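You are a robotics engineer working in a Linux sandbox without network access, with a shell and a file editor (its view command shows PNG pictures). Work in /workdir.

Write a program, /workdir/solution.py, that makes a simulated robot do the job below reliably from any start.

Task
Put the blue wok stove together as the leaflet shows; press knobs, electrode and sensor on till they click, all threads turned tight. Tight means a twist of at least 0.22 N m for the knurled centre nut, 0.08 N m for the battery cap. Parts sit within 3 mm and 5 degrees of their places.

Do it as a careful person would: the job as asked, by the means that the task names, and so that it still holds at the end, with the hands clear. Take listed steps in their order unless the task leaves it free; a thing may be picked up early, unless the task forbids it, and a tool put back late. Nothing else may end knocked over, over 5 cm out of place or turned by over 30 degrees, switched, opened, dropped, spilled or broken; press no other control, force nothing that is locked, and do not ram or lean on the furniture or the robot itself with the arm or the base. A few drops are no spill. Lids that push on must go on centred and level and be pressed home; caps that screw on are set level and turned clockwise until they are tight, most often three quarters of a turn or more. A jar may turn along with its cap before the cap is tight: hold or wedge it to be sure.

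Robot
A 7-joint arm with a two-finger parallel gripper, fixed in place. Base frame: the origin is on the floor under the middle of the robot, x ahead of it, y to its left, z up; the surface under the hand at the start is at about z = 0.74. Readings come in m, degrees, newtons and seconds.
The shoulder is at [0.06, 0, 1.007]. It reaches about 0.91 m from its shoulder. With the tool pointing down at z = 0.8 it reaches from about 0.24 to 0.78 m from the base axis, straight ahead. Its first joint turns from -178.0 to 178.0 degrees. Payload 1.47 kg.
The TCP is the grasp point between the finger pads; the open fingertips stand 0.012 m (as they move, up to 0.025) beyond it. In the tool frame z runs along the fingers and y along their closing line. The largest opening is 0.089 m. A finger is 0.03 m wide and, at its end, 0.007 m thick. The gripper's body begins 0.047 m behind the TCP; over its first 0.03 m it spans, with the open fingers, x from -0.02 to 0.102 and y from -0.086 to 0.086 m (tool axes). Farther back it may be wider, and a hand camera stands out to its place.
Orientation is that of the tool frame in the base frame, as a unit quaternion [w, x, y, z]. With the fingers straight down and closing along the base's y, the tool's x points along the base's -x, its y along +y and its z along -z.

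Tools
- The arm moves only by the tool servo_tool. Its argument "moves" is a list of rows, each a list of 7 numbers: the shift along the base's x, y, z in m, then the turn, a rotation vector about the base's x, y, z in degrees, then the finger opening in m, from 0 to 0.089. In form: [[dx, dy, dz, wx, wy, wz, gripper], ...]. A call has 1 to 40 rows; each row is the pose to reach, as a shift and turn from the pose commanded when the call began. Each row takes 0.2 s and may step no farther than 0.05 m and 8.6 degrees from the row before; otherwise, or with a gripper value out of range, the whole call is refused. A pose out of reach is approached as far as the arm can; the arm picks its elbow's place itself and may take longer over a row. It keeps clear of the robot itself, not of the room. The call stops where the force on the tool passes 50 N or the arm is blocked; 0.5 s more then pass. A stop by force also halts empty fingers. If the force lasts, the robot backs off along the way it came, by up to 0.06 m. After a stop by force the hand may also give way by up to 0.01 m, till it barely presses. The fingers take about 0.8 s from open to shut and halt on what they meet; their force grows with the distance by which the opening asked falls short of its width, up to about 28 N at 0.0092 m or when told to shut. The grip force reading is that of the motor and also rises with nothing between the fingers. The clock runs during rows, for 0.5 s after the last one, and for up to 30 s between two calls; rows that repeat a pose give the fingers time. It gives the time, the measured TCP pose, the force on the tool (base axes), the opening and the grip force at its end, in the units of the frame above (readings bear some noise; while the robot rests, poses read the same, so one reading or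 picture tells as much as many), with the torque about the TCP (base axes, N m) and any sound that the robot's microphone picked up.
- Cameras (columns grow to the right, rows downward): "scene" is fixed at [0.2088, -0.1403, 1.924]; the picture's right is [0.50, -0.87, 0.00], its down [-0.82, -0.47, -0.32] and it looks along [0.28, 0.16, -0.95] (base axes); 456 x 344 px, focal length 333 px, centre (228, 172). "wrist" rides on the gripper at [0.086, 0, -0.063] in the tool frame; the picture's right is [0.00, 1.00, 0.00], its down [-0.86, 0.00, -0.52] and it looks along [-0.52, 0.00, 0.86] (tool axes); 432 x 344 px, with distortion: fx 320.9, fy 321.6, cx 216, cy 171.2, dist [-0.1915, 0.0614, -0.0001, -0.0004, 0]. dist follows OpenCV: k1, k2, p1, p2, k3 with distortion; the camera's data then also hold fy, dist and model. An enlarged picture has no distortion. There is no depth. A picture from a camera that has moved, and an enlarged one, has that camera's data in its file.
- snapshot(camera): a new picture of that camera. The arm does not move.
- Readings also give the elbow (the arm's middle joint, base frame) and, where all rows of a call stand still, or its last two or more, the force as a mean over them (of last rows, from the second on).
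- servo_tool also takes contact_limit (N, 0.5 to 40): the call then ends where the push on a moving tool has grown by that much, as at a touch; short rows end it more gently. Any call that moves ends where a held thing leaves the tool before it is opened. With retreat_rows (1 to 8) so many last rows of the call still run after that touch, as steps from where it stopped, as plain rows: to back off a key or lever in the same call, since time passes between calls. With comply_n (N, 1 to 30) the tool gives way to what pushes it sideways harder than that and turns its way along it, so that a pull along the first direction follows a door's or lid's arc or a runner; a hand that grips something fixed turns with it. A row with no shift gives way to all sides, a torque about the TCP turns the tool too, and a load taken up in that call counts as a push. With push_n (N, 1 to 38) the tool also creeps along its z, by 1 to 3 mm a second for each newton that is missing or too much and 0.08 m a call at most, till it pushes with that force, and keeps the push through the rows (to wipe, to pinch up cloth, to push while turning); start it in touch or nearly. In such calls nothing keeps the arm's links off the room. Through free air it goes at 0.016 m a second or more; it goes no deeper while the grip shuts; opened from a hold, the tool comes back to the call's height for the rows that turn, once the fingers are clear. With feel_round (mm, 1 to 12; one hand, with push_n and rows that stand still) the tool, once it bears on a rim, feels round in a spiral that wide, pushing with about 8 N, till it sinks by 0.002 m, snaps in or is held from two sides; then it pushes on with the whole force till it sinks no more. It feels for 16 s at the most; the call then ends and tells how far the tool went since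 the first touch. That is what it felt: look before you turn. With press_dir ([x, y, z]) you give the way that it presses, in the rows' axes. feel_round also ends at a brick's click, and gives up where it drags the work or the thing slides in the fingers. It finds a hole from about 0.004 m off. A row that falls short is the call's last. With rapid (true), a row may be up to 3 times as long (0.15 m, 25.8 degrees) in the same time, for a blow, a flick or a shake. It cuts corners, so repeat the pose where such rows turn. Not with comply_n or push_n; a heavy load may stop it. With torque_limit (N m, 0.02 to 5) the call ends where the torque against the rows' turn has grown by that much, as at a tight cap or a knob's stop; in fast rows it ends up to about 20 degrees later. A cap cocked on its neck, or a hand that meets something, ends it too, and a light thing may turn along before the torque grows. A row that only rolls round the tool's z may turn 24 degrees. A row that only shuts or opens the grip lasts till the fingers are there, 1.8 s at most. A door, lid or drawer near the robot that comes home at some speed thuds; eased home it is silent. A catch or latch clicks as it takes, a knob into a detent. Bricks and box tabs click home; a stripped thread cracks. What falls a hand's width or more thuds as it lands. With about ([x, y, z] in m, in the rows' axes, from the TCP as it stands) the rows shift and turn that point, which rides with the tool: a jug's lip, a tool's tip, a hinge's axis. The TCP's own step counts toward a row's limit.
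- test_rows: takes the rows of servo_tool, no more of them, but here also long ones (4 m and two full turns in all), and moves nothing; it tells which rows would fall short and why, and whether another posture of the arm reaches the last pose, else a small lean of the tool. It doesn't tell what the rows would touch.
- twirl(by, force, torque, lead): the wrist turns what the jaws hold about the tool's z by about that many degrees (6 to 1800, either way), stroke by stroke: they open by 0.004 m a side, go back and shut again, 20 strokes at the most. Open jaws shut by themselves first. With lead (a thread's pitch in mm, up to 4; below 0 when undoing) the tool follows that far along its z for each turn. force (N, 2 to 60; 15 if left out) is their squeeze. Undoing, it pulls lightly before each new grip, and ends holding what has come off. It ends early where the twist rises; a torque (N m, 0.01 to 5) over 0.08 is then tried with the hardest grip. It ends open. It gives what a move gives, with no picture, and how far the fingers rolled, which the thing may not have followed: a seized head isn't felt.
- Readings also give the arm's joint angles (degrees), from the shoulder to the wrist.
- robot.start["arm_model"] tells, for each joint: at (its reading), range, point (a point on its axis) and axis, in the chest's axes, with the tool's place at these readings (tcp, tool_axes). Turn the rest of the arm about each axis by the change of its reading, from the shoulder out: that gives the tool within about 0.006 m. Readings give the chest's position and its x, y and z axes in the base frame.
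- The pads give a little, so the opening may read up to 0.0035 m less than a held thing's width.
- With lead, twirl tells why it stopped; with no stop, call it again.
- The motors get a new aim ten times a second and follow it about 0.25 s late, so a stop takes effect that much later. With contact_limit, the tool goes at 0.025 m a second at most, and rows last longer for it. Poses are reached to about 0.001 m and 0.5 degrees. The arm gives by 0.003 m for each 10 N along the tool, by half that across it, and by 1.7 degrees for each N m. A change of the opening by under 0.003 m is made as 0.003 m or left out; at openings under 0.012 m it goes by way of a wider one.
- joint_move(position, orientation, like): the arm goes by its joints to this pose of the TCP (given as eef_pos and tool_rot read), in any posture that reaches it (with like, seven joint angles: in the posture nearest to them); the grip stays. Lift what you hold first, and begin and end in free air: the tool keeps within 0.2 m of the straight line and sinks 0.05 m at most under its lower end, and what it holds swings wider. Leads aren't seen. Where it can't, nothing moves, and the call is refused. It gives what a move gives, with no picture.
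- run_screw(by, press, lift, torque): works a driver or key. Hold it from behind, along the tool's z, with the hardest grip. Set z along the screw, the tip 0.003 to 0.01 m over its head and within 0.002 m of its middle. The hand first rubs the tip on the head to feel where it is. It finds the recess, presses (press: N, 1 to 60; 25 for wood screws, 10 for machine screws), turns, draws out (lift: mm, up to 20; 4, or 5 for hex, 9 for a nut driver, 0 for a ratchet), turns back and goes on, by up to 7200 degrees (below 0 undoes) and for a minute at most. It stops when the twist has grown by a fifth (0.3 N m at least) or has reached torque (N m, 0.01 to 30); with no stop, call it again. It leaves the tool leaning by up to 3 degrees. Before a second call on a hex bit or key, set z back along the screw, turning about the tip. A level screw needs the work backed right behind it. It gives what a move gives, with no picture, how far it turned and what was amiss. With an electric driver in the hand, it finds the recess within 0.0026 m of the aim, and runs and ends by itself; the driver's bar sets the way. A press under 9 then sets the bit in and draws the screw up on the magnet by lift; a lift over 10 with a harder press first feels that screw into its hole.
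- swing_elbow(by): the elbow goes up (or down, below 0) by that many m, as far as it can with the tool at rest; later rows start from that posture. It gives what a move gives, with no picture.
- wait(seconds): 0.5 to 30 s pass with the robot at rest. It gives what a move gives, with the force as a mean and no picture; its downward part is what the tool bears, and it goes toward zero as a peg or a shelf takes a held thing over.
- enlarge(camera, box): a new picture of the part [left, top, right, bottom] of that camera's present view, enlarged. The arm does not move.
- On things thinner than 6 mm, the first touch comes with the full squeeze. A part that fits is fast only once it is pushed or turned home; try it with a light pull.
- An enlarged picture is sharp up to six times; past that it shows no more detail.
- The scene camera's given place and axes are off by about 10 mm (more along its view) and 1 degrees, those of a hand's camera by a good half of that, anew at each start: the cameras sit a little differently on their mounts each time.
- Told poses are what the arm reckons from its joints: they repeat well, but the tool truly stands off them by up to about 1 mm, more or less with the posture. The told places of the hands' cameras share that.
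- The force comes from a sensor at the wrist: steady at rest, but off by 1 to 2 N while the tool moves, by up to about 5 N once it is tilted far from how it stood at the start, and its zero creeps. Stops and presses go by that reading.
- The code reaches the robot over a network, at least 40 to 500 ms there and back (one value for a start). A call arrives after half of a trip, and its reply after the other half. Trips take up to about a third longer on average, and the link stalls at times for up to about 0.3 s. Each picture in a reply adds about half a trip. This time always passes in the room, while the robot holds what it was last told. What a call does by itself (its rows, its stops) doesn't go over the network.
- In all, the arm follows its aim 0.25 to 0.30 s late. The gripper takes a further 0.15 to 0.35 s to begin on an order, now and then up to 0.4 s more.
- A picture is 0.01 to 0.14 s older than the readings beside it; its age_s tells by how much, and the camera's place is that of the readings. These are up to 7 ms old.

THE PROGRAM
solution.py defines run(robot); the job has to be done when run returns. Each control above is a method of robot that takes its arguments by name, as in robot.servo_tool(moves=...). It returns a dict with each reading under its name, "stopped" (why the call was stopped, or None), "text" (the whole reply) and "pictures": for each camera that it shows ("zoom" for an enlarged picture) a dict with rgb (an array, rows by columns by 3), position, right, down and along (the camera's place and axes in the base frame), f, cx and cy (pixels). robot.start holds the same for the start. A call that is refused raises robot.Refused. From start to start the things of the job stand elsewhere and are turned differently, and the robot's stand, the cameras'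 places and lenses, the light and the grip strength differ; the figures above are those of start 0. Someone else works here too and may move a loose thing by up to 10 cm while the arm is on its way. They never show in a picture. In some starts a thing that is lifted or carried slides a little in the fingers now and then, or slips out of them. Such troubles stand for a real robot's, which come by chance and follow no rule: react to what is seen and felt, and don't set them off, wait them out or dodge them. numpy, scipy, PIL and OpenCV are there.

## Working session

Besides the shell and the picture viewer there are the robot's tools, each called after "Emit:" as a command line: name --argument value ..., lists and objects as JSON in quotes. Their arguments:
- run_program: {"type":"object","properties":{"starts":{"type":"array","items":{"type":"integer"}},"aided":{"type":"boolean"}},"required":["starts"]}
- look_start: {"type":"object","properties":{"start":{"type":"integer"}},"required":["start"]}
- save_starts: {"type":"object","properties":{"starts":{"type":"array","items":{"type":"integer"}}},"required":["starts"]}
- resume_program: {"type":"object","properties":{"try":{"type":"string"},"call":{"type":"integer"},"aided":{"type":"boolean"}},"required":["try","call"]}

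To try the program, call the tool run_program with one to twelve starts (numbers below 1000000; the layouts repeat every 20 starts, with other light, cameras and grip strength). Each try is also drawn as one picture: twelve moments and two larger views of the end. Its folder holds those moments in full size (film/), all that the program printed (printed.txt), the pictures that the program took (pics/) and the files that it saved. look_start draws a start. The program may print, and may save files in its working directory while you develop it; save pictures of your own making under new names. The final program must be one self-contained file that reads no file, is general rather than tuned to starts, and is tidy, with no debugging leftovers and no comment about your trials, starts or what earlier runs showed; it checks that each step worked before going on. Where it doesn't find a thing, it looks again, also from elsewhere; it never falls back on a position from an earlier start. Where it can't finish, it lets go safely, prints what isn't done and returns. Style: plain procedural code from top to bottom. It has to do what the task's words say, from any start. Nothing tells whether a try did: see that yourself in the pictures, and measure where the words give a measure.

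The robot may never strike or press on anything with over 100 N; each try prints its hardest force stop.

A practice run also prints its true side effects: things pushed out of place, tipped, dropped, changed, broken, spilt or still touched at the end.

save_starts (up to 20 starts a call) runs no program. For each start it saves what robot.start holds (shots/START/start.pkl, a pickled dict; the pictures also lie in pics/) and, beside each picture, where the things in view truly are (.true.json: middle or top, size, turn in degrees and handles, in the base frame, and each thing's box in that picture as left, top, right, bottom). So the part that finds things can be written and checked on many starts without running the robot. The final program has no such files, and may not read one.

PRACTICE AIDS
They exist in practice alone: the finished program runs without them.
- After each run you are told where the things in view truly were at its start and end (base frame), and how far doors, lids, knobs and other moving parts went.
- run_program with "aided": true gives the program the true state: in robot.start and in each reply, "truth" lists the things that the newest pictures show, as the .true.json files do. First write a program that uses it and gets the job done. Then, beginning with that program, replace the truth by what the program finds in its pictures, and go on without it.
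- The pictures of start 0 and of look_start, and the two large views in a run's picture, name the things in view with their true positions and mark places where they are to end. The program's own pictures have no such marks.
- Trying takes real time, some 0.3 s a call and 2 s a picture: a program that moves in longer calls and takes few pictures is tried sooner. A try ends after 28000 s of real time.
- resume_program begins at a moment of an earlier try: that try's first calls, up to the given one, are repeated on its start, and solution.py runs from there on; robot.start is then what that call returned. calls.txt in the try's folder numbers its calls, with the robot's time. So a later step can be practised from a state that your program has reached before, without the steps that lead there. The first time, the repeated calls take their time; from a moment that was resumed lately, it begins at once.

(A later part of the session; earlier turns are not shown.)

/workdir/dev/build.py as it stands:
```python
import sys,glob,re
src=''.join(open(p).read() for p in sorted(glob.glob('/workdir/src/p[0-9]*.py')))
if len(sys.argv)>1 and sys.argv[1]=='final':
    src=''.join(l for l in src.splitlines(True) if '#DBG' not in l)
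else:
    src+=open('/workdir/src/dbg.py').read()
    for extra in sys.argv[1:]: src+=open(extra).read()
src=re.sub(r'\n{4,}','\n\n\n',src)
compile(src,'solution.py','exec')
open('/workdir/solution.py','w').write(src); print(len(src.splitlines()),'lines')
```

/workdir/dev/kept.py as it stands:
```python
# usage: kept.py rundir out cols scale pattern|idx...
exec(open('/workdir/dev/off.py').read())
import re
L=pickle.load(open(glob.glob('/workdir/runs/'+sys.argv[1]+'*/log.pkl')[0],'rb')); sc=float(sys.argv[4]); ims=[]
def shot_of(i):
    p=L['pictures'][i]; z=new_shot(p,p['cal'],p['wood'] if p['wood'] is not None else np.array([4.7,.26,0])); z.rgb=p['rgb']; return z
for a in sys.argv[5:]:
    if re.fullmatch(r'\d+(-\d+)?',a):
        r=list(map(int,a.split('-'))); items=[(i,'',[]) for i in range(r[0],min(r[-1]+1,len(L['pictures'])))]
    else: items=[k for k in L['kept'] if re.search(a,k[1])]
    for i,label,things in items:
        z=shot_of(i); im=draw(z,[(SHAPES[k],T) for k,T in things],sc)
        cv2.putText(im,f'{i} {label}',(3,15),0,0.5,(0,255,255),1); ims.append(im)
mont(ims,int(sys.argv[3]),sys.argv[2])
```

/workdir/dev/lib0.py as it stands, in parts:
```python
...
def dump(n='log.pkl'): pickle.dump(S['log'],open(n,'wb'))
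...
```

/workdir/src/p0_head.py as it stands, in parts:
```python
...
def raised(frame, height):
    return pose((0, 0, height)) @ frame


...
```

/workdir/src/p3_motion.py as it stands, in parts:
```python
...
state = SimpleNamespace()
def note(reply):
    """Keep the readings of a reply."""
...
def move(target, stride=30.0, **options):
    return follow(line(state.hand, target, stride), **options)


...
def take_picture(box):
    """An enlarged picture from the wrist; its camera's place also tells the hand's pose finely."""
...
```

Emit:
run_program --starts '[10,11,12,13,14,15,16,17,18,19,7,2]' --aided true

```text
start 10: the program ran to its end; ended at 983 s after 549 calls; force stops 0; side effects: none; picture: runs/018_start10/film.png
truly, at the start (base frame, m): wok stove body middle [0.478, 0.135, 0.792], turned -91.0 degrees; drip pan middle [0.425, 0.374, 0.749], turned -112.0 degrees; air collar middle [0.342, 0.494, 0.749], turned 2.0 degrees; burner body middle [0.536, -0.076, 0.754], turned -92.0 degrees; large flame ring middle [0.387, 0.635, 0.753], turned -86.0 degrees; small flame ring middle [0.606, 0.317, 0.75], turned -42.0 degrees; burner cap middle [0.399, -0.031, 0.748], turned 17.0 degrees; wind shield middle [0.718, 0.52, 0.77], turned -136.0 degrees; pan support middle [0.693, -0.202, 0.803], turned -22.0 degrees; pan support middle [0.679, -0.235, 0.803], turned -22.0 degrees; pan support middle [0.665, -0.268, 0.803], turned -22.0 degrees; pan support middle [0.652, -0.302, 0.803], turned -22.0 degrees; knurled centre nut middle [0.418, -0.287, 0.75], turned -164.0 degrees; battery cap middle [0.296, -0.053, 0.757], turned 115.0 degrees; valve knob middle [0.428, -0.12, 0.751], turned 160.0 degrees; valve knob middle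 [0.385, -0.191, 0.751], turned -167.0 degrees
truly, at the end (base frame, m): wok stove body middle [0.478, 0.135, 0.792], turned -91.0 degrees; drip pan middle [0.504, 0.134, 0.795], turned -139.0 degrees; burner body middle [0.504, 0.134, 0.821], turned -58.0 degrees; large flame ring middle [0.505, 0.135, 0.832], turned -62.0 degrees; small flame ring middle [0.505, 0.135, 0.833], turned -29.0 degrees; burner cap middle [0.504, 0.135, 0.857], turned 101.0 degrees; wind shield middle [0.504, 0.134, 0.81], turned -84.0 degrees; pan support middle [0.432, 0.064, 0.836], turned 44.0 degrees; pan support middle [0.573, 0.064, 0.831], turned -46.0 degrees; pan support middle [0.575, 0.202, 0.831], turned 44.0 degrees; pan support middle [0.438, 0.204, 0.831], turned 134.0 degrees; battery cap middle [0.296, -0.053, 0.757], turned 115.0 degrees; valve knob middle [0.428, -0.12, 0.751], turned 160.0 degrees; valve knob middle [0.385, -0.191, 0.751], turned -167.0 degrees; valve knob middle [0.487, -0.375, 0.751], turned 73.0 degrees
STOP support 4

start 11: the program ran to its end; ended at 1616 s after 687 calls; force stops 0; side effects: none; picture: runs/018_start11/film.png
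truly, at the start (base frame, m): wok stove body middle [0.434, -0.321, 0.792], turned -135.0 degrees; drip pan middle [0.527, -0.113, 0.749], turned -140.0 degrees; air collar middle [0.413, -0.082, 0.749], turned 131.0 degrees; burner body middle [0.399, -0.714, 0.754], turned -40.0 degrees; large flame ring middle [0.654, 0.116, 0.753], turned 38.0 degrees; small flame ring middle [0.613, -0.213, 0.75], turned -140.0 degrees; burner cap middle [0.256, -0.381, 0.748], turned -104.0 degrees; wind shield middle [0.787, -0.15, 0.77], turned -132.0 degrees; pan support middle [0.258, -0.612, 0.803], turned -45.0 degrees; pan support middle [0.232, -0.638, 0.803], turned -45.0 degrees; pan support middle [0.207, -0.663, 0.803], turned -45.0 degrees; pan support middle [0.181, -0.689, 0.803], turned -45.0 degrees; knurled centre nut middle [0.127, -0.756, 0.75], turned 39.0 degrees; battery cap middle [0.176, -0.495, 0.757], turned 81.0 degrees; valve knob middle [0.356, -0.554, 0.751], turned -140.0 degrees; valve knob middle [0.282, -0.536, 0.751], turned 107.0 degrees
truly, at the end (base frame, m): wok stove body middle [0.434, -0.321, 0.792], turned -135.0 degrees; drip pan middle [0.453, -0.339, 0.795], turned -155.0 degrees; burner body middle [0.453, -0.34, 0.821], turned -17.0 degrees; large flame ring middle [0.452, -0.339, 0.832], turned 40.0 degrees; small flame ring middle [0.454, -0.341, 0.833], turned -145.0 degrees; burner cap middle [0.453, -0.34, 0.857], turned -35.0 degrees; wind shield middle [0.451, -0.339, 0.81], turned -157.0 degrees; pan support middle [0.55, -0.339, 0.831], turned 0.0 degrees; pan support middle [0.453, -0.437, 0.831], turned -90.0 degrees; pan support middle [0.452, -0.242, 0.831], turned 90.0 degrees; pan support middle [0.356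, -0.339, 0.831], turned -180.0 degrees; spark electrode middle [0.508, -0.284, 0.82], turned 10.0 degrees; flame sensor middle [0.398, -0.394, 0.82], turned -170.0 degrees; battery cap middle [0.282, -0.29, 0.821], turned 159.0 degrees; valve knob middle [0.364, -0.209, 0.797], turned -174.0 degrees; valve knob middle [0.403, -0.169, 0.797], turned -173.0 degrees
The stove is put together.

start 12: the program ran to its end; ended at 1135 s after 580 calls; force stops 0; side effects: none; picture: runs/018_start12/film.png
truly, at the start (base frame, m): wok stove body middle [0.508, 0.027, 0.792], turned -89.0 degrees; drip pan middle [0.363, 0.259, 0.749], turned -87.0 degrees; air collar middle [0.54, 0.225, 0.749], turned 48.0 degrees; burner body middle [0.558, -0.182, 0.754], turned -87.0 degrees; large flame ring middle [0.39, 0.473, 0.753], turned 147.0 degrees; small flame ring middle [0.627, 0.22, 0.75], turned -74.0 degrees; burner cap middle [0.47, -0.322, 0.748], turned -100.0 degrees; wind shield middle [0.697, 0.439, 0.77], turned 46.0 degrees; igniter battery middle [0.427, -0.134, 0.765], turned 163.0 degrees; pan support middle [0.619, -0.301, 0.803], turned -8.0 degrees; pan support middle [0.614, -0.337, 0.803], turned -8.0 degrees; pan support middle [0.609, -0.373, 0.803], turned -8.0 degrees; pan support middle [0.604, -0.408, 0.803], turned -8.0 degrees; knurled centre nut middle [0.423, -0.181, 0.75], turned -116.0 degrees; spark electrode middle [0.383, -0.28, 0.776], turned -92.0 degrees; battery cap middle [0.353, -0.452, 0.757], turned 154.0 degrees
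truly, at the end (base frame, m): wok stove body middle [0.508, 0.027, 0.792], turned -89.0 degrees; drip pan middle [0.535, 0.027, 0.795], turned -110.0 degrees; burner body middle [0.534, 0.028, 0.821], turned -66.0 degrees; large flame ring middle [0.534, 0.028, 0.832], turned 23.0 degrees; small flame ring middle [0.533, 0.027, 0.833], turned -98.0 degrees; burner cap middle [0.535, 0.028, 0.857], turned -38.0 degrees; wind shield middle [0.534, 0.028, 0.81], turned 48.0 degrees; pan support middle [0.601, 0.098, 0.831], turned 46.0 degrees; pan support middle [0.605, -0.04, 0.831], turned -44.0 degrees; pan support middle [0.464, 0.095, 0.831], turned 136.0 degrees; pan support middle [0.467, -0.043, 0.831], turned -134.0 degrees; spark electrode middle [0.533, 0.105, 0.82], turned 44.0 degrees; flame sensor middle [0.536, -0.051, 0.82], turned -134.0 degrees; battery cap middle [0.382, -0.062, 0.821], turned -103.0 degrees; valve knob middle [0.377, 0.109, 0.797], turned -1.0 degrees; valve knob middle [0.379, 0.053, 0.797], turned -2.0 degrees
The stove is put together.

start 13: the program ran to its end; ended at 1092 s after 579 calls; force stops 0; side effects: none; picture: runs/018_start13/film.png
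truly, at the start (base frame, m): wok stove body middle [0.5, 0.043, 0.792], turned -92.0 degrees; drip pan middle [0.401, 0.283, 0.749], turned -97.0 degrees; air collar middle [0.507, 0.259, 0.749], turned -89.0 degrees; burner body middle [0.565, -0.172, 0.754], turned -6.0 degrees; large flame ring middle [0.353, 0.445, 0.753], turned -81.0 degrees; small flame ring middle [0.602, 0.25, 0.75], turned -48.0 degrees; burner cap middle [0.409, -0.158, 0.748], turned 75.0 degrees; wind shield middle [0.674, 0.466, 0.77], turned -29.0 degrees; pan support middle [0.706, -0.295, 0.803], turned -31.0 degrees; pan support middle [0.687, -0.326, 0.803], turned -31.0 degrees; pan support middle [0.669, -0.357, 0.803], turned -31.0 degrees; pan support middle [0.65, -0.388, 0.803], turned -31.0 degrees; knurled centre nut middle [0.278, -0.013, 0.75], turned -73.0 degrees; spark electrode middle [0.409, -0.246, 0.776], turned -88.0 degrees; flame sensor middle [0.411, -0.296, 0.776], turned -88.0 degrees; battery cap middle [0.334, -0.307, 0.757], turned 87.0 degrees
truly, at the end (base frame, m): wok stove body middle [0.5, 0.042, 0.792], turned -92.0 degrees; drip pan middle [0.526, 0.041, 0.795], turned -122.0 degrees; burner body middle [0.526, 0.041, 0.821], turned 17.0 degrees; large flame ring middle [0.526, 0.041, 0.832], turned 166.0 degrees; small flame ring middle [0.527, 0.041, 0.833], turned -121.0 degrees; burner cap middle [0.527, 0.041, 0.857], turned 103.0 degrees; wind shield middle [0.526, 0.04, 0.81], turned -41.0 degrees; pan support middle [0.456, -0.024, 0.831], turned -137.0 degrees; pan support middle [0.46, 0.112, 0.831], turned 133.0 degrees; pan support middle [0.597, 0.107, 0.831], turned 43.0 degrees; pan support middle [0.592, -0.03, 0.831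], turned -47.0 degrees; spark electrode middle [0.529, 0.12, 0.82], turned 33.0 degrees; flame sensor middle [0.524, -0.036, 0.82], turned 39.0 degrees; battery cap middle [0.368, -0.039, 0.821], turned -177.0 degrees; valve knob middle [0.374, 0.132, 0.797], turned -80.0 degrees; valve knob middle [0.372, 0.076, 0.797], turned 4.0 degrees
The stove is put together.

start 14: the program ran to its end; ended at 1206 s after 628 calls; force stops 0; side effects: none; picture: runs/018_start14/film.png
truly, at the start (base frame, m): wok stove body middle [0.484, 0.23, 0.792], turned -90.0 degrees; drip pan middle [0.357, 0.447, 0.749], turned -84.0 degrees; air collar middle [0.693, 0.309, 0.749], turned -2.0 degrees; burner body middle [0.546, 0.016, 0.754], turned -105.0 degrees; large flame ring middle [0.379, 0.605, 0.753], turned 177.0 degrees; small flame ring middle [0.493, 0.465, 0.75], turned -82.0 degrees; burner cap middle [0.388, 0.037, 0.748], turned -168.0 degrees; wind shield middle [0.693, 0.61, 0.77], turned 174.0 degrees; igniter battery middle [0.688, 0.117, 0.765], turned 48.0 degrees; pan support middle [0.67, -0.109, 0.803], turned 7.0 degrees; pan support middle [0.674, -0.145, 0.803], turned 7.0 degrees; pan support middle [0.678, -0.18, 0.803], turned 7.0 degrees; pan support middle [0.682, -0.216, 0.803], turned 7.0 degrees; knurled centre nut middle [0.689, 0.182, 0.75], turned -16.0 degrees; spark electrode middle [0.412, -0.045, 0.776], turned -82.0 degrees; flame sensor middle [0.419, -0.094, 0.776], turned -82.0 degrees
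truly, at the end (base frame, m): wok stove body middle [0.484, 0.23, 0.792], turned -90.0 degrees; drip pan middle [0.509, 0.229, 0.795], turned -115.0 degrees; burner body middle [0.511, 0.231, 0.821], turned -81.0 degrees; large flame ring middle [0.51, 0.23, 0.832], turned 147.0 degrees; small flame ring middle [0.509, 0.23, 0.833], turned -58.0 degrees; burner cap middle [0.511, 0.231, 0.857], turned -138.0 degrees; wind shield middle [0.511, 0.23, 0.81], turned 117.0 degrees; pan support middle [0.579, 0.299, 0.831], turned 45.0 degrees; pan support middle [0.579, 0.162, 0.831], turned -45.0 degrees; pan support middle [0.441, 0.298, 0.831], turned 135.0 degrees; pan support middle [0.441, 0.161, 0.831], turned -135.0 degrees; spark electrode middle [0.51, 0.308, 0.82], turned 15.0 degrees; flame sensor middle [0.51, 0.152, 0.82], turned 21.0 degrees; battery cap middle [0.355, 0.144, 0.821], turned 38.0 degrees; valve knob middle [0.355, 0.315, 0.797], turned 91.0 degrees; valve knob middle [0.355, 0.259, 0.797], turned -22.0 degrees
The stove is put together.

start 15: the program ran to its end; ended at 1125 s after 581 calls; force stops 0; side effects: none; picture: runs/018_start15/film.png
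truly, at the start (base frame, m): wok stove body middle [0.464, 0.017, 0.792], turned -88.0 degrees; drip pan middle [0.412, 0.305, 0.749], turned -107.0 degrees; air collar middle [0.526, 0.257, 0.749], turned -4.0 degrees; burner body middle [0.544, -0.191, 0.754], turned -91.0 degrees; large flame ring middle [0.361, 0.502, 0.753], turned -37.0 degrees; small flame ring middle [0.596, 0.198, 0.75], turned 79.0 degrees; burner cap middle [0.36, -0.161, 0.748], turned -154.0 degrees; wind shield middle [0.674, 0.425, 0.77], turned -10.0 degrees; igniter battery middle [0.482, -0.404, 0.765], turned -133.0 degrees; pan support middle [0.637, -0.289, 0.803], turned 6.0 degrees; pan support middle [0.641, -0.324, 0.803], turned 6.0 degrees; pan support middle [0.645, -0.36, 0.803], turned 6.0 degrees; pan support middle [0.649, -0.396, 0.803], turned 6.0 degrees; knurled centre nut middle [0.541, -0.478, 0.75], turned -39.0 degrees; battery cap middle [0.311, -0.319, 0.757], turned -28.0 degrees; valve knob middle [0.505, -0.309, 0.751], turned 25.0 degrees
truly, at the end (base frame, m): wok stove body middle [0.464, 0.017, 0.792], turned -88.0 degrees; drip pan middle [0.49, 0.017, 0.795], turned -130.0 degrees; burner body middle [0.49, 0.018, 0.821], turned -66.0 degrees; large flame ring middle [0.49, 0.017, 0.832], turned -164.0 degrees; small flame ring middle [0.49, 0.017, 0.833], turned 101.0 degrees; burner cap middle [0.49, 0.017, 0.857], turned -102.0 degrees; wind shield middle [0.49, 0.017, 0.81], turned -34.0 degrees; pan support middle [0.557, 0.089, 0.831], turned 47.0 degrees; pan support middle [0.561, -0.049, 0.831], turned -43.0 degrees; pan support middle [0.419, 0.084, 0.831], turned 137.0 degrees; pan support middle [0.424, -0.054, 0.831], turned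 -133.0 degrees; spark electrode middle [0.488, 0.096, 0.82], turned 58.0 degrees; flame sensor middle [0.493, -0.06, 0.82], turned -118.0 degrees; battery cap middle [0.338, -0.074, 0.821], turned 59.0 degrees; valve knob middle [0.332, 0.097, 0.797], turned 118.0 degrees; valve knob middle [0.334, 0.041, 0.797], turned 128.0 degrees
The stove is put together.

start 16: the program ran to its end; ended at 1264 s after 648 calls; force stops 0; side effects: none; picture: runs/018_start16/film.png
truly, at the start (base frame, m): wok stove body middle [0.475, -0.275, 0.792], turned -135.0 degrees; drip pan middle [0.557, 0.008, 0.749], turned 112.0 degrees; air collar middle [0.358, -0.093, 0.749], turned -124.0 degrees; burner body middle [0.36, -0.469, 0.754], turned -164.0 degrees; large flame ring middle [0.713, 0.148, 0.753], turned -55.0 degrees; small flame ring middle [0.686, -0.223, 0.75], turned -129.0 degrees; burner cap middle [0.081, -0.635, 0.748], turned -128.0 degrees; wind shield middle [0.813, -0.108, 0.77], turned 154.0 degrees; igniter battery middle [0.287, -0.35, 0.765], turned 0.0 degrees; pan support middle [0.273, -0.543, 0.803], turned -48.0 degrees; pan support middle [0.246, -0.567, 0.803], turned -48.0 degrees; pan support middle [0.219, -0.591, 0.803], turned -48.0 degrees; pan support middle [0.193, -0.615, 0.803], turned -48.0 degrees; knurled centre nut middle [0.214, -0.732, 0.75], turned 68.0 degrees; spark electrode middle [0.166, -0.396, 0.776], turned -123.0 degrees; flame sensor middle [0.139, -0.438, 0.776], turned -123.0 degrees
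truly, at the end (base frame, m): wok stove body middle [0.475, -0.275, 0.792], turned -135.0 degrees; drip pan middle [0.494, -0.293, 0.795], turned 82.0 degrees; burner body middle [0.493, -0.294, 0.821], turned -139.0 degrees; large flame ring middle [0.494, -0.293, 0.832], turned -164.0 degrees; small flame ring middle [0.494, -0.293, 0.833], turned -74.0 degrees; burner cap middle [0.494, -0.293, 0.857], turned -73.0 degrees; wind shield middle [0.492, -0.294, 0.81], turned -170.0 degrees; pan support middle [0.591, -0.293, 0.831], turned 0.0 degrees; pan support middle [0.493, -0.39, 0.831], turned -90.0 degrees; pan support middle [0.494, -0.197, 0.831], turned 90.0 degrees; pan support middle [0.396, -0.293, 0.831], turned -180.0 degrees; spark electrode middle [0.549, -0.238, 0.82], turned -5.0 degrees; flame sensor middle [0.438, -0.349, 0.82], turned 0.0 degrees; battery cap middle [0.323, -0.245, 0.821], turned -115.0 degrees; valve knob middle [0.444, -0.124, 0.797], turned -169.0 degrees; valve knob middle [0.405, -0.163, 0.797], turned -39.0 degrees
The stove is put together.

start 17: the program ran to its end; ended at 1211 s after 621 calls; force stops 0; side effects: none; picture: runs/018_start17/film.png
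truly, at the start (base frame, m): wok stove body middle [0.527, 0.072, 0.792], turned -90.0 degrees; drip pan middle [0.408, 0.298, 0.749], turned -87.0 degrees; air collar middle [0.544, 0.238, 0.749], turned -35.0 degrees; burner body middle [0.689, -0.147, 0.754], turned 2.0 degrees; large flame ring middle [0.422, 0.498, 0.753], turned -91.0 degrees; small flame ring middle [0.723, 0.305, 0.75], turned 60.0 degrees; burner cap middle [0.527, -0.108, 0.748], turned -85.0 degrees; wind shield middle [0.69, 0.482, 0.77], turned 72.0 degrees; igniter battery middle [0.519, -0.209, 0.765], turned -60.0 degrees; pan support middle [0.622, -0.261, 0.803], turned -2.0 degrees; pan support middle [0.62, -0.297, 0.803], turned -2.0 degrees; pan support middle [0.619, -0.333, 0.803], turned -2.0 degrees; pan support middle [0.618, -0.369, 0.803], turned -2.0 degrees; knurled centre nut middle [0.576, -0.181, 0.75], turned 31.0 degrees; battery cap middle [0.838, -0.252, 0.757], turned -126.0 degrees; valve knob middle [0.45, -0.171, 0.751], turned 100.0 degrees
truly, at the end (base frame, m): wok stove body middle [0.527, 0.072, 0.792], turned -90.0 degrees; drip pan middle [0.553, 0.072, 0.795], turned -112.0 degrees; burner body middle [0.553, 0.072, 0.821], turned 32.0 degrees; large flame ring middle [0.553, 0.072, 0.832], turned -82.0 degrees; small flame ring middle [0.553, 0.073, 0.833], turned 34.0 degrees; burner cap middle [0.554, 0.072, 0.857], turned -57.0 degrees; wind shield middle [0.554, 0.072, 0.81], turned 52.0 degrees; pan support middle [0.621, 0.141, 0.831], turned 45.0 degrees; pan support middle [0.621, 0.003, 0.831], turned -45.0 degrees; pan support middle [0.484, 0.14, 0.831], turned 135.0 degrees; pan support middle [0.484, 0.003, 0.831], turned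 -135.0 degrees; spark electrode middle [0.553, 0.15, 0.82], turned 26.0 degrees; flame sensor middle [0.553, -0.006, 0.82], turned -150.0 degrees; battery cap middle [0.398, -0.014, 0.821], turned -69.0 degrees; valve knob middle [0.398, 0.157, 0.797], turned 165.0 degrees; valve knob middle [0.398, 0.101, 0.797], turned -124.0 degrees
The stove is put together.

start 18: the program ran to its end; ended at 1409 s after 898 calls; force stops 0; side effects: none; picture: runs/018_start18/film.png
truly, at the start (base frame, m): wok stove body middle [0.503, 0.083, 0.792], turned -88.0 degrees; drip pan middle [0.402, 0.313, 0.749], turned -92.0 degrees; air collar middle [0.513, 0.314, 0.749], turned -75.0 degrees; burner body middle [0.682, -0.132, 0.754], turned 178.0 degrees; large flame ring middle [0.379, 0.502, 0.753], turned -57.0 degrees; small flame ring middle [0.688, 0.264, 0.75], turned 102.0 degrees; burner cap middle [0.708, -0.333, 0.748], turned 148.0 degrees; wind shield middle [0.603, 0.503, 0.77], turned 178.0 degrees; igniter battery middle [0.432, -0.24, 0.765], turned -59.0 degrees; pan support middle [0.615, -0.251, 0.803], turned 0.0 degrees; pan support middle [0.615, -0.287, 0.803], turned 0.0 degrees; pan support middle [0.615, -0.323, 0.803], turned 0.0 degrees; pan support middle [0.615, -0.359, 0.803], turned 0.0 degrees; knurled centre nut middle [0.567, -0.092, 0.75], turned -97.0 degrees; spark electrode middle [0.358, -0.162, 0.776], turned -85.0 degrees; flame sensor middle [0.362, -0.212, 0.776], turned -85.0 degrees
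truly, at the end (base frame, m): wok stove body middle [0.503, 0.083, 0.792], turned -89.0 degrees; drip pan middle [0.529, 0.083, 0.795], turned -116.0 degrees; burner body middle [0.529, 0.084, 0.821], turned -154.0 degrees; large flame ring middle [0.529, 0.085, 0.832], turned -171.0 degrees; small flame ring middle [0.529, 0.084, 0.833], turned 34.0 degrees; burner cap middle [0.529, 0.084, 0.857], turned 132.0 degrees; wind shield middle [0.528, 0.085, 0.81], turned 144.0 degrees; pan support middle [0.597, 0.155, 0.831], turned 47.0 degrees; pan support middle [0.537, -0.31, 0.752], turned -78.0 degrees; pan support middle [0.6, 0.017, 0.831], turned -43.0 degrees; pan support middle [0.459, 0.151, 0.831], turned 137.0 degrees; battery cap middle [0.474, -0.362, 0.757], turned -91.0 degrees; valve knob middle [0.552, -0.167, 0.751], turned 155.0 degrees; valve knob middle [0.406, -0.27, 0.751], turned 37.0 degrees; valve knob middle [0.492, -0.165, 0.751], turned 25.0 degrees
STOP support 4

start 19: the program ran to its end; ended at 1180 s after 636 calls; force stops 3, the hardest at 52 N; side effects: none; picture: runs/018_start19/film.png
truly, at the start (base frame, m): wok stove body middle [0.493, 0.095, 0.792], turned 86.0 degrees; drip pan middle [0.423, 0.366, 0.749], turned -19.0 degrees; air collar middle [0.563, 0.306, 0.749], turned -118.0 degrees; burner body middle [0.681, -0.162, 0.754], turned -99.0 degrees; large flame ring middle [0.402, 0.561, 0.753], turned -146.0 degrees; small flame ring middle [0.671, 0.27, 0.75], turned 97.0 degrees; burner cap middle [0.563, -0.091, 0.748], turned 79.0 degrees; wind shield middle [0.651, 0.481, 0.77], turned -168.0 degrees; igniter battery middle [0.74, -0.354, 0.765], turned 161.0 degrees;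 pan support middle [0.625, -0.262, 0.803], turned -2.0 degrees; pan support middle [0.623, -0.298, 0.803], turned -2.0 degrees; pan support middle [0.622, -0.334, 0.803], turned -2.0 degrees; pan support middle [0.621, -0.37, 0.803], turned -2.0 degrees; knurled centre nut middle [0.426, -0.075, 0.75], turned 138.0 degrees; battery cap middle [0.623, -0.47, 0.757], turned 0.0 degrees; valve knob middle [0.493, -0.131, 0.751], turned 132.0 degrees
truly, at the end (base frame, m): wok stove body middle [0.493, 0.095, 0.792], turned 86.0 degrees; drip pan middle [0.467, 0.096, 0.795], turned -49.0 degrees; burner body middle [0.468, 0.097, 0.821], turned -73.0 degrees; large flame ring middle [0.468, 0.097, 0.832], turned -130.0 degrees; small flame ring middle [0.468, 0.097, 0.833], turned 83.0 degrees; burner cap middle [0.468, 0.097, 0.857], turned 100.0 degrees; wind shield middle [0.467, 0.097, 0.81], turned -142.0 degrees; pan support middle [0.394, 0.033, 0.831], turned -139.0 degrees; pan support middle [0.403, 0.17, 0.831], turned 131.0 degrees; pan support middle [0.531, 0.023, 0.831], turned -49.0 degrees; pan support middle [0.541, 0.16, 0.831], turned 42.0 degrees; spark electrode middle [0.462, 0.019, 0.82], turned 31.0 degrees; flame sensor middle [0.473, 0.175, 0.82], turned 36.0 degrees; battery cap middle [0.628, 0.171, 0.821], turned 89.0 degrees; valve knob middle [0.62, 0.057, 0.797], turned 93.0 degrees; valve knob middle [0.616, 0.001, 0.797], turned -65.0 degrees
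The stove is put together.

start 7: the program ran to its end; ended at 1188 s after 655 calls; force stops 0; side effects: none; picture: runs/018_start7/film.png
truly, at the start (base frame, m): wok stove body middle [0.455, 0.032, 0.792], turned -89.0 degrees; drip pan middle [0.344, 0.257, 0.749], turned -102.0 degrees; air collar middle [0.52, 0.2, 0.749], turned 27.0 degrees; burner body middle [0.552, -0.195, 0.754], turned -78.0 degrees; large flame ring middle [0.357, 0.502, 0.753], turned -164.0 degrees; small flame ring middle [0.664, 0.215, 0.75], turned 6.0 degrees; wind shield middle [0.557, 0.417, 0.77], turned -96.0 degrees; igniter battery middle [0.712, -0.352, 0.765], turned -124.0 degrees; pan support middle [0.555, -0.35, 0.803], turned 18.0 degrees; pan support middle [0.566, -0.384, 0.803], turned 18.0 degrees; pan support middle [0.577, -0.418, 0.803], turned 18.0 degrees; pan support middle [0.589, -0.453, 0.803], turned 18.0 degrees; spark electrode middle [0.421, -0.219, 0.776], turned -94.0 degrees; flame sensor middle [0.417, -0.269, 0.776], turned -94.0 degrees; valve knob middle [0.355, -0.141, 0.751], turned 37.0 degrees; valve knob middle [0.43, -0.156, 0.751], turned -70.0 degrees
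truly, at the end (base frame, m): wok stove body middle [0.455, 0.032, 0.792], turned -89.0 degrees; drip pan middle [0.481, 0.032, 0.795], turned -125.0 degrees; burner body middle [0.48, 0.033, 0.821], turned -53.0 degrees; large flame ring middle [0.481, 0.033, 0.832], turned 55.0 degrees; small flame ring middle [0.481, 0.032, 0.833], turned -59.0 degrees; burner cap middle [0.481, 0.032, 0.857], turned -77.0 degrees; wind shield middle [0.482, 0.032, 0.81], turned -151.0 degrees; pan support middle [0.548, 0.102, 0.831], turned 46.0 degrees; pan support middle [0.551, -0.035, 0.831], turned -44.0 degrees; pan support middle [0.411, 0.099, 0.831], turned 136.0 degrees; pan support middle [0.414, -0.038, 0.831], turned -134.0 degrees; spark electrode middle [0.479, 0.11, 0.82], turned 27.0 degrees; flame sensor middle [0.482, -0.046, 0.82], turned -144.0 degrees; battery cap middle [0.327, -0.057, 0.821], turned -178.0 degrees; valve knob middle [0.324, 0.114, 0.797], turned 138.0 degrees; valve knob middle [0.325, 0.058, 0.797], turned -43.0 degrees
The stove is put together.

start 2: the program ran to its end; ended at 1060 s after 584 calls; force stops 0; side effects: none; picture: runs/018_start2/film.png
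truly, at the start (base frame, m): wok stove body middle [0.45, -0.35, 0.792], turned -139.0 degrees; drip pan middle [0.512, -0.09, 0.749], turned -141.0 degrees; air collar middle [0.649, -0.3, 0.749], turned 51.0 degrees; burner body middle [0.347, -0.573, 0.754], turned -136.0 degrees; large flame ring middle [0.688, 0.072, 0.753], turned 36.0 degrees; small flame ring middle [0.593, -0.227, 0.75], turned -141.0 degrees; burner cap middle [0.128, -0.535, 0.748], turned 72.0 degrees; wind shield middle [0.757, -0.146, 0.77], turned 54.0 degrees; pan support middle [0.319, -0.68, 0.803], turned -45.0 degrees; pan support middle [0.294, -0.705, 0.803], turned -45.0 degrees; pan support middle [0.268, -0.731, 0.803], turned -45.0 degrees; pan support middle [0.242, -0.756, 0.803], turned -45.0 degrees; knurled centre nut middle [0.034, -0.578, 0.75], turned 23.0 degrees; battery cap middle [0.154, -0.665, 0.757], turned -58.0 degrees; valve knob middle [0.066, -0.438, 0.751], turned -68.0 degrees; valve knob middle [0.361, -0.103, 0.751], turned 167.0 degrees
truly, at the end (base frame, m): wok stove body middle [0.45, -0.35, 0.792], turned -139.0 degrees; drip pan middle [0.467, -0.37, 0.795], turned -160.0 degrees; burner body middle [0.468, -0.37, 0.821], turned -112.0 degrees; large flame ring middle [0.467, -0.369, 0.832], turned 53.0 degrees; small flame ring middle [0.468, -0.37, 0.833], turned -125.0 degrees; burner cap middle [0.468, -0.371, 0.857], turned 118.0 degrees; wind shield middle [0.468, -0.37, 0.81], turned 4.0 degrees; pan support middle [0.564, -0.377, 0.831], turned -4.0 degrees; pan support middle [0.46, -0.466, 0.831], turned -94.0 degrees; pan support middle [0.474, -0.273, 0.831], turned 86.0 degrees; pan support middle [0.37, -0.363, 0.831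], turned 175.0 degrees; spark electrode middle [0.526, -0.319, 0.82], turned -24.0 degrees; flame sensor middle [0.408, -0.421, 0.82], turned 160.0 degrees; battery cap middle [0.301, -0.309, 0.821], turned 18.0 degrees; valve knob middle [0.431, -0.197, 0.797], turned 27.0 degrees; valve knob middle [0.346, -0.27, 0.797], turned -172.0 degrees
The stove is put together.
```

```bash
cd /workdir; N=12 python3 dev/sum.py 018 | cut -c1-900
```

```text
# 018_start2 The stove is put together. END 1059.9 cpu 62
   large ring: slide [0.4, -0.2, 2.5, 0.4, -0.7, 0.1] [0.58, 0.57] T[0.0, 0.1, -1.0, 1.0]
   battery: ended [-0.96 1.56 -1.28] 0.6 0.61 TRUE [0.27 0.32 0.25] tilt 0 z [40, 90]
   knob 3: FINAL nut:? battery:?
# 018_start7 The stove is put together. END 1187.8 cpu 69
   large ring: slide [0.5, -0.1, 5.2, 0.8, 0.2, -0.0] [0.39, 0.69] T[0.4, 1.4, -0.1, 1.0]
   burner cap: stopped: stopped in row 1: the held thing left the tool; the commanded pose is now the measured one [0. 0.3 0.] | INTERRUPTED [-43.23 445.04 98.07 0.13 0.53 101.35] 15.7 | EASE DOWN 15.7 | LOST burner cap [446.78 -414.79 740.17] [(([431., -411., 8.]), 'tilt', 0)] | found burner cap [(([431.19, -412.25, 0.]), 0.67)] | PLAN | slide [-0.1, -0.1, 2.5, 0.0, -0.3, 0.0] [0.44, 0.72] T[0.6, 0.2, 0.3, 0.0]
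   shield: low[0.0, 0.0] h4.5 | slide [0.9, 0.2, 3.6, -0.6, -0.4, 0.0] [0.67, 0.82] T[0.6, 0.6, -0.2, 1.0]
   support 1: low[0.0, 0.0] h3.8 | ended [-1.69 -0.91 -1.04] 3.1 0.79 TRUE [-1.85 -0.59 -0.35] tilt 3 z [37, 145] | PLAN | ended [-1.77 -0.84 -1.06] 3.1 0.78 TRUE [-1.36 -0.28 -0.35] tilt 3 z [37, 145] | PLAN
   support 2: low[0.0, 0.0] h3.7
   battery: ended [-1.35 0.69 -1.98] 0.2 0.5 TRUE [-0.13 1.21 0.25] tilt 0 z [40, 90]
   knob 3: FINAL nut:?
# 018_start10 STOP support 4 END 981.5 cpu 64
   shield: stopped: stopped in row 5: the held thing left the tool; the commanded pose is now the measured one [0.1 0. 0.1] | INTERRUPTED [288.8 -258.18 111.8 -13.58 0.08 36.79] 0.0 | LOST shield [713.85 515.94 864.68] [(([712., 497., 30.]), 'tilt', 0)] | found shield [(([712.34, 495.97, 0.]), 0.8)] | PLAN
   support 1: hover [-2.62 0.13 -0.04] 0.7 TRUE [1.41 0.17 -0.35] tilt 0 z [12, 115] | ended [-1.36 -1.5 -0.86] 2.7 0.77 TRUE [-2.03 -1.03 -0.35] tilt 3 z [37, 145] | PLAN
   support 3: ended [2.01 -1.17 -1.] 3.1 0.75 TRUE [1.62 -0.7 -0.35] tilt 3 z [37, 145] | PLAN
   support 4: stopped: stopped in row 7: the held thing left the tool; the commanded pose is now the measured one [0.4 0. 0.] | LOST support 4 [709.24 -210.07 787.3] [(([690., -201., 63.]), 'tilt', 5), (([573., 64., 91.]), 'tilt', 0), (([575., 202., 91.]), 'tilt', 0), (([438., 204., 91.]), 'tilt', | found support 4 [671.34 -194.82 158.66] 0.67 | PLAN | low[0.0, 0.0] h6.2 | ended [-7.42 -6.69 1.88] 8.1 0.04 TRUE [-3.02 -2.6 4.65] tilt 9 z [38, 153] | LOST support 4 [420.95 53.35 780.03] [(([432., 64., 96.]), 'tilt', 9), (([575., 202., 91.]), 'tilt', 0), (([438., 204., 91.]), 'tilt', 0)] | found support 4 [683.28 -275.27 -20.89] 0.05 | found support 4 [675.06 -279.32 -19.62] 0.02 | found support 4 [636.83 -262.15 155.63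] 0.04 | found support 4 [665.16 -196.39 155.96] 0.0 | found support 4 [665.16 -196.39 155.96] 0.0
# 018_start11 The stove is put together. END 1613.8 cpu 71
   collar: ended [0.7 -0.74 0.69] 0.8 0.53 TRUE [1.83 -1.99 0.] tilt 0 z [49, 67]
   nut: PLAN None | PLAN | PLAN
   large ring: INTERRUPTED [239.86 -435.85 -0.13 -0.22 -0.12 0.2] 19.400000000000002 | EASE DOWN 19.400000000000002 | LOST large ring [651.5 116.95 740.44] [(([654., 116., 13.]), 'tilt', 0)] | found large ring [(([652.46, 117.13, 0.]), 0.95)] | PLAN
   small ring: ended [0.79 -1.3 -0.01] 0.4 0.78 TRUE [1.73 -2.54 0.] tilt 0 z [83, 103]
   electrode: slide [0.5, 0.0, -0.4, 0.0, -0.5, -0.0] [0.2, 0.2] T[2.7, 0.6, 0.0, 0.0]
   support 1: low[0.0, 0.0] h4.4 | ended [-1.98 0.82 -1.12] 3.3 0.75 TRUE [-1.52 -0.35 -0.35] tilt 4 z [37, 145] | PLAN
   support 3: low[0.0, 0.0] h27.8 | low[3.0, 0.0] h27.7 | low[-3.0, 0.0] h2.5 | ended [-0.37 -2.18 -0.99] 3.3 0.8 TRUE [1.14 -3.61 -0.35] tilt 3 z [37, 145] | PLAN | ended [-0.47 -1.7 -0.86] 2.7 0.8 TRUE [0.95 -2.57 -0.35] tilt 3 z [38, 145] | PLAN
   knob 1: slide [-0.1, -0.0, 0.2, -0.1, 0.2, -0.0] [0.46, 0.46] T[2.5, -0.7, -0.3, 0.0]
   knob 3: FINAL nut:? small ring:[1.6, -1.6, 0.0]/0 battery:?
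# 018_start12 The stove is put together. END 1134.9 cpu 64
   pan: ended [-0.04 -1.03 -1.4] 0.6 0.75 TRUE [-0.13 -3.02 0.] tilt 0 z [46, 64]
   burner cap: NOT ARRIVED [0.25 0.09 0.03 -0.24 0.57 -0.39] [2.6, 4.8, 0.9, 122.3, -0.4, 52.3, 1.9]
   knob 3: FINAL knob 3:[-0.7, 56.2, -0.9]/0
# 018_start13 The stove is put together. END 1091.3 cpu 61
   pan: slide [0.4, -0.2, 4.0, 0.7, -1.9, -0.1] [0.71, 0.73] T[1.1, 1.1, -1.4, 1.0]
   shield: slide [0.3, 0.0, 3.1, -0.7, -0.1, 0.1] [0.8, 0.8] T[0.9, 2.2, 0.1, 1.0]
   support 4: ended [0.26 0.23 -0.13] 0.7 0.75 TRUE [1.94 2.49 -0.35] tilt 0 z [40, 143]
   knob 3: FINAL collar:? nut:? battery:?
# 018_start14 The stove is put together. END 1205.2 cpu 65
   pan: slide [-0.2, -0.1, 4.5, 0.3, 0.3, 0.0] [0.7, 0.71] T[-1.1, -0.3, -0.0, 0.0]
   shield: NOT ARRIVED [0.38 -0.89 0.89 -0.19 -0.46 -0.52] [36.3, -4.8, 1.0, 140.8, -27.1, 14.5, 36.5] | slide [-2.1, 0.5, 2.3, 0.4, 0.6, 0.3] [0.65, 0.65] T[-0.5, 1.2, -2.5, 1.0] | low[0.0, 0.0] h3.6 | low[0.0, 0.0] h2.8 | low[1.3, 0.0] h2.1
   support 4: low[0.0, 0.0] h27.0 | low[3.0, 0.0] h27.3 | low[-3.0, 0.0] h1.9 | ended [1.58 1.6 -1.2] 3.7 0.69 TRUE [1.58 1.78 -0.35] tilt 4 z [37, 145] | PLAN
   knob 3: FINAL knob 3:[0.0, 56.0, -0.9]/0
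# 018_start15 The stove is put together. END 1124.3 cpu 61
   knob 3: FINAL nut:? battery:?
# 018_start16 The stove is put together. END 1263.3 cpu 70
   nut: PLAN None | PLAN | hover [-2.97 2.72 0.] 0.0 TRUE [59.93 28.39 -0.5] tilt 0 z [0, 21] | LOST nut [212.08 -732.11 740.] [(([269., -701., 10.]), 'tilt', 0)] | found nut [(([267.05, -700.55, 0.]), 0.79)] | PLAN None | PLAN | PLAN
   battery: ended [-1.64 1.54 -1.78] 0.5 0.62 TRUE [0.87 0.78 0.25] tilt 0 z [40, 90] | PLAN
   battery cap: PLAN None | PLAN | PLAN
   knob 3: FINAL knob 3:[40.4, 39.9, -0.9]/0
# 018_start17 The stove is put together. END 1210.3 cpu 65
   shield: hover [1.72 -3.53 0.] 0.01 TRUE [82.93 -24.54 0.] tilt 0 z [0, 60] | LOST shield [690.38 484.07 740.] [(([775., 456., 30.]), 'tilt', 0)] | found shield [(([775.89, 458.08, 0.]), 0.82)] | PLAN
   support 3: ended [-0.2 -0.02 -0.06] 0.3 0.77 TRUE [-1.23 -2.4 -0.35] tilt 0 z [40, 143]
   support 4: hover [-3.09 -0.15 0.1] 0.75 TRUE [1.88 -1.22 -0.35] tilt 0 z [12, 115] | ended [1.96 1.03 -0.86] 2.7 0.76 TRUE [1.24 -0.69 -0.35] tilt 3 z [37, 145] | PLAN
   battery cap: PLAN None | PLAN | slide [0.1, -0.0, -0.0, -0.2, 0.6, -0.1] [0.62, 0.63] T[-1.3, -2.3, 0.1, 1.0] | PLAN
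   knob 3: FINAL nut:? battery:?
# 018_start18 STOP support 4 END 1408.2 cpu 89
   pan: slide [0.2, -0.1, 5.3, 0.6, -0.5, 0.0] [0.65, 0.68] T[-1.2, 0.3, -0.7, 1.0]
   nut: hover [4.12 -2.73 0.] 0.0 TRUE [-72.32 -0.9 -0.5] tilt 0 z [0, 21] | LOST nut [568.24 -92.38 740.] [(([484., -97., 11.]), 'tilt', 0)] | found nut [(([483.07, -97.67, 0.]), 0.85)] | PLAN
   burner cap: PLAN None | PLAN | PLAN
   support 2: low[0.0, 0.0] h23.1 | low[3.0, 0.0] h23.3 | low[-3.0, 0.0] h23.4 | low[6.0, 0.0] h23.7 | low[-6.0, 0.0] h28.6 | low[9.0, 0.0] h30.9 | low[-9.0, 0.0] h29.0 | low[12.0, 0.0] h49.1 | low[-12.0, 0.0] h32.2 | low[0.0, 2.0] h23.1 | low[3.0, 2.0] h23.3 | low[-3.0, 2.0] h23.1
   support 3: low[0.0, 0.0] h28.8 | low[3.0, 0.0] h28.9 | low[-3.0, 0.0] h28.6 | low[6.0, 0.0] h29.3 | low[-6.0, 0.0] h7.4 | ended [1.4 -1.37 -0.83] 2.6 0.74 TRUE [0.54 -1.48 -0.35] tilt 3 z [38, 145] | PLAN | ended [1.4 -1.4 -0.92] 2.9 0.74 TRUE [0.19 -1.45 -0.35] tilt 3 z [37, 145] | PLAN
   support 4: hover [9.01 -5.84 1.69] 0.07 TRUE [-88.44 55.59 -51.35] tilt 102 z [-3, 27] | LOST support 4 [633.17 -359.27 752.] [(([597., 155., 91.]), 'tilt', 0), (([537., -310., 12.]), 'tilt', 102), (([600., 17., 91.]), 'tilt', 0), (([459., 151., 91.]), 'tilt' | found support 4 [591.4 -252.28 -175.96] 0.09 | found support 4 [581.13 -251.51 -178.46] 0.04 | MOVED rack 0.23 | found rack [(([621.48, -303.73, 4.95]), 0.57)] | found support 4 [576.86 -254.37 -174.4] 0.07 | found rack [] | found rack [] | found rack [(([577.13, -307.95, -175.04]), 0.48), (([5.26, -497.07, -89.79]), 0.44)] | found support 4 [617.78 -255.01 3.59] 0.06 | found support 4 [-45.28 -457.91 91.69] 0.09
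# 018_start19 The stove is put together. END 1179.5 cpu 64
   support 1: stove [-0.24 -0.5 -0.04] 0.48 1.47
   battery cap: PLAN None | PLAN | PLAN | fast after 5.3 [-5.5 0.7 -1.1] | PLAN
   knob 1: slide [-0.6, -0.2, 0.8, 0.2, -2.2, -0.0] [0.46, 0.5] T[-120.9, -132.0, -81.1, 0.0] | stopped: stopped in row 10: the force on the tool passed its limit at 52 N (the readings are from after the stop); the commanded pose is now the measured one [-1.4 0.3 3. | pushed 40 93.4 [-1.4 0.3 3.5]
   knob 2: stopped: stopped in row 10: the force on the tool passed its limit at 51 N (the readings are from after the stop); the commanded pose is now the measured one [-1.4 0.3 3. | pushed 40 92.9 [-1.4 0.3 3.4]
   knob 3: stopped: stopped in row 10: the force on the tool passed its limit at 52 N (the readings are from after the stop); the commanded pose is now the measured one [-1.6 0.3 3. | pushed 40 93.7 [-1.6 0.3 3.3] | FINAL nut:? battery:?
```

```bash
cd /workdir && awk '/== support 2/{f=1} /== support 3/{f=0} f' runs/018_start18/trace.txt | cut -c1-130 | sed -n '1,12p;32,50p'; python3 - <<'EOF'
import pickle
L=pickle.load(open('/workdir/runs/018_start18/log.pkl','rb'))
print([(k[0],k[1]) for k in L['kept'] if k[0]>=[j[0] for j in L['kept'] if j[1]=='support 1 hover'][0]])
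EOF
```

```text
== support 2 705.5
  plan support 2 [0.0, 0.0, 0.0, 207.0, 136.0, 9.0, 13.4] 5.0
   travel at 226 13
  hover [ 0.04  0.33 -0.16] 0.72 TRUE [-1.47 -0.03 -0.35] tilt 0 z [12, 115]
  down [ 0.16 -0.35 -0.47 -0.23 -0.34 -0.03] [-0.1  0.3  0.8]
  shut 6.1 [0.  0.3 0.8]
   travel at 245 10
  stove [ 0.24 -0.11 -0.01] 0.43 2.37
  lowered [0 0 0] [ 0.03 -0.84] 23.1 [-0.3  0.3  1.3]
  lowered [3 0 0] [-0.45  0.07] 23.3 [-1.2  1.8  1.4]
  lowered [-3  0  0] [-2.58 -0.08] 23.4 [ 2.6 -0.9  0.3]
  lowered [6 0 0] [-0.49  0.29] 23.7 [-2.3  3.1  1.3]
  lowered [ 9 -2  0] [0.54 1.1 ] 47.5 [0.5 0.2 1.4]
  lowered [-9 -2  0] [1.85 0.64] 25.1 [ 3.  -1.9  1.3]
  lowered [12 -2  0] [0.46 0.61] 34.0 [0.  1.7 1. ]
  lowered [-12  -2   0] [ 0.8  -1.45] 49.2 [0.6 0.  1.1]
   travel at 235 10
  lowered [0 0 0] [-0.03  0.62] 45.4 [ 0.4 -0.4  1.3]
  lowered [3 0 0] [ 0.27 -0.29] 45.2 [ 0.3 -0.2  1.4]
  lowered [-3  0  0] [-0.09  0.52] 23.2 [ 0.6 -0.6  1.3]
  lowered [6 0 0] [0.67 0.31] 45.2 [ 0.4 -0.4  1.3]
  lowered [-6  0  0] [0.1  0.32] 23.4 [ 0.3 -0.2  1.4]
  lowered [9 0 0] [0.07 0.11] 45.3 [ 0.2 -0.2  1.5]
  lowered [-9  0  0] [0.4  0.62] 23.4 [-0.1  0.1  1.5]
  lowered [12  0  0] [0.17 0.51] 45.3 [-0.1 -0.2  1.5]
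  lowered [-12   0   0] [0.9  0.22] 23.4 [ 0.2 -0.1  1. ]
  lowered [0 2 0] [ 0.27 -0.28] 45.4 [ 0.2 -0.2  1.3]
  lowered [3 2 0] [0.27 0.31] 45.2 [ 0.  -0.1  1.3]
  lowered [-3  2  0] [ 0.17 -0.18] 45.3 [ 0.3 -0.4  1.1]
  lowered [6 2 0] [-0.13  0.11] 45.3 [0.1 0.  1.5]
  lowered [-6  2  0] [-0.23 -0.08] 45.6 [ 0.4 -0.4  1.1]
[(97, 'support 1 hover'), (98, 'stove'), (99, 'stove'), (100, 'support 1 ended'), (101, 'support 2 hover'), (102, 'stove'), (103, 'support 2 hover'), (108, 'support 2 hover'), (109, 'stove'), (110, 'stove'), (111, 'support 2 ended'), (112, 'support 3 hover'), (113, 'stove'), (114, 'stove'), (115, 'support 3 ended'), (116, 'support 3 hover'), (117, 'stove'), (118, 'stove'), (119, 'support 3 ended'), (120, 'support 3 hover'), (121, 'stove'), (122, 'stove'), (123, 'support 3 ended'), (124, 'support 4 hover')]
```

```bash
cd /workdir && python3 dev/kept.py 018_start18 tmp/a.png 3 1 98 102 109 113 103 104
```

```text
(no output)
```

View /workdir/tmp/a.png

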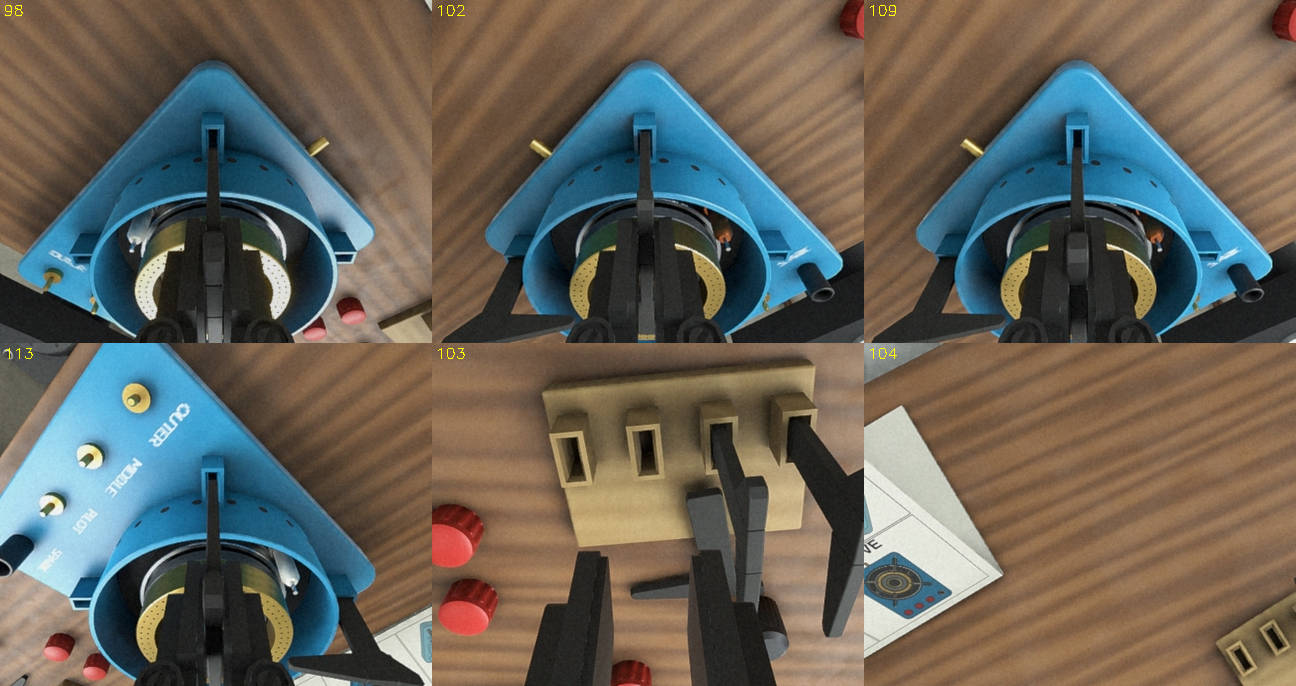

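```bash
cd /workdir && grep enlarge runs/018_start18/calls.txt | awk 'NR==99||NR==103||NR==114'; cat > /workdir/tmp/exp1.py <<'EOF'

def run(robot):
    import pickle
    state.robot, state.things, state.fitted = robot, {}, []
    state.offset, state.calibration, state.asked = np.zeros(3), np.eye(4), 0
    state.last_seen, state.stove_moved, state.clicked = None, False, False
    state.picture_size, state.focal = np.array([432., 344.]), 320.9
    note(robot.wait(seconds=0.5))
    h0 = state.hand
    for dz in (0, 25, 50):
        move(raised(h0, dz), 10)
        for box in ([1, 1, 431, 343], [116, 95, 316, 255], [162, 100, 270, 186], [162, 175, 270, 261]):
            take_picture(box)
    pickle.dump(_LOG, open('log.pkl', 'wb'))
EOF
python3 dev/build.py tmp/exp1.py
```

```text
375 688.5 s enlarge
396 725.9 s enlarge
768 1238.7 s enlarge
1846 lines
```

Emit:
resume_program --try "018_start18" --call 396 --aided true

```text
start 18: the program ran to its end; ended at 732 s after 16 calls; force stops 0; side effects: ws support is still touched; picture: runs/019_start18/film.png
truly, at the start (base frame, m): wok stove body middle [0.503, 0.083, 0.792], turned -88.0 degrees; drip pan middle [0.402, 0.313, 0.749], turned -92.0 degrees; air collar middle [0.513, 0.314, 0.749], turned -75.0 degrees; burner body middle [0.682, -0.132, 0.754], turned 178.0 degrees; large flame ring middle [0.379, 0.502, 0.753], turned -57.0 degrees; small flame ring middle [0.688, 0.264, 0.75], turned 102.0 degrees; burner cap middle [0.708, -0.333, 0.748], turned 148.0 degrees; wind shield middle [0.603, 0.503, 0.77], turned 178.0 degrees; igniter battery middle [0.432, -0.24, 0.765], turned -59.0 degrees; pan support middle [0.615, -0.251, 0.803], turned 0.0 degrees; pan support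 middle [0.615, -0.287, 0.803], turned 0.0 degrees; pan support middle [0.615, -0.323, 0.803], turned 0.0 degrees; pan support middle [0.615, -0.359, 0.803], turned 0.0 degrees; knurled centre nut middle [0.567, -0.092, 0.75], turned -97.0 degrees; spark electrode middle [0.358, -0.162, 0.776], turned -85.0 degrees; flame sensor middle [0.362, -0.212, 0.776], turned -85.0 degrees
truly, at the end (base frame, m): wok stove body middle [0.503, 0.083, 0.792], turned -88.0 degrees; drip pan middle [0.529, 0.083, 0.795], turned -116.0 degrees; burner body middle [0.529, 0.084, 0.821], turned -154.0 degrees; large flame ring middle [0.529, 0.085, 0.832], turned -171.0 degrees; small flame ring middle [0.529, 0.084, 0.833], turned 34.0 degrees; burner cap middle [0.529, 0.084, 0.857], turned 131.0 degrees; wind shield middle [0.53, 0.084, 0.81], turned 143.0 degrees; pan support middle [0.597, 0.155, 0.831], turned 47.0 degrees; pan support middle [0.6, 0.018, 0.905], turned -44.0 degrees; pan support middle [0.615, -0.323, 0.803], turned 0.0 degrees; pan support middle [0.615, -0.359, 0.803], turned 0.0 degrees; spark electrode middle [0.527, 0.162, 0.82], turned 37.0 degrees; flame sensor middle [0.531, 0.006, 0.82], turned -138.0 degrees; battery cap middle [0.474, -0.362, 0.757], turned -91.0 degrees; valve knob middle [0.552, -0.167, 0.751], turned 155.0 degrees; valve knob middle [0.492, -0.165, 0.751], turned 25.0 degrees
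```

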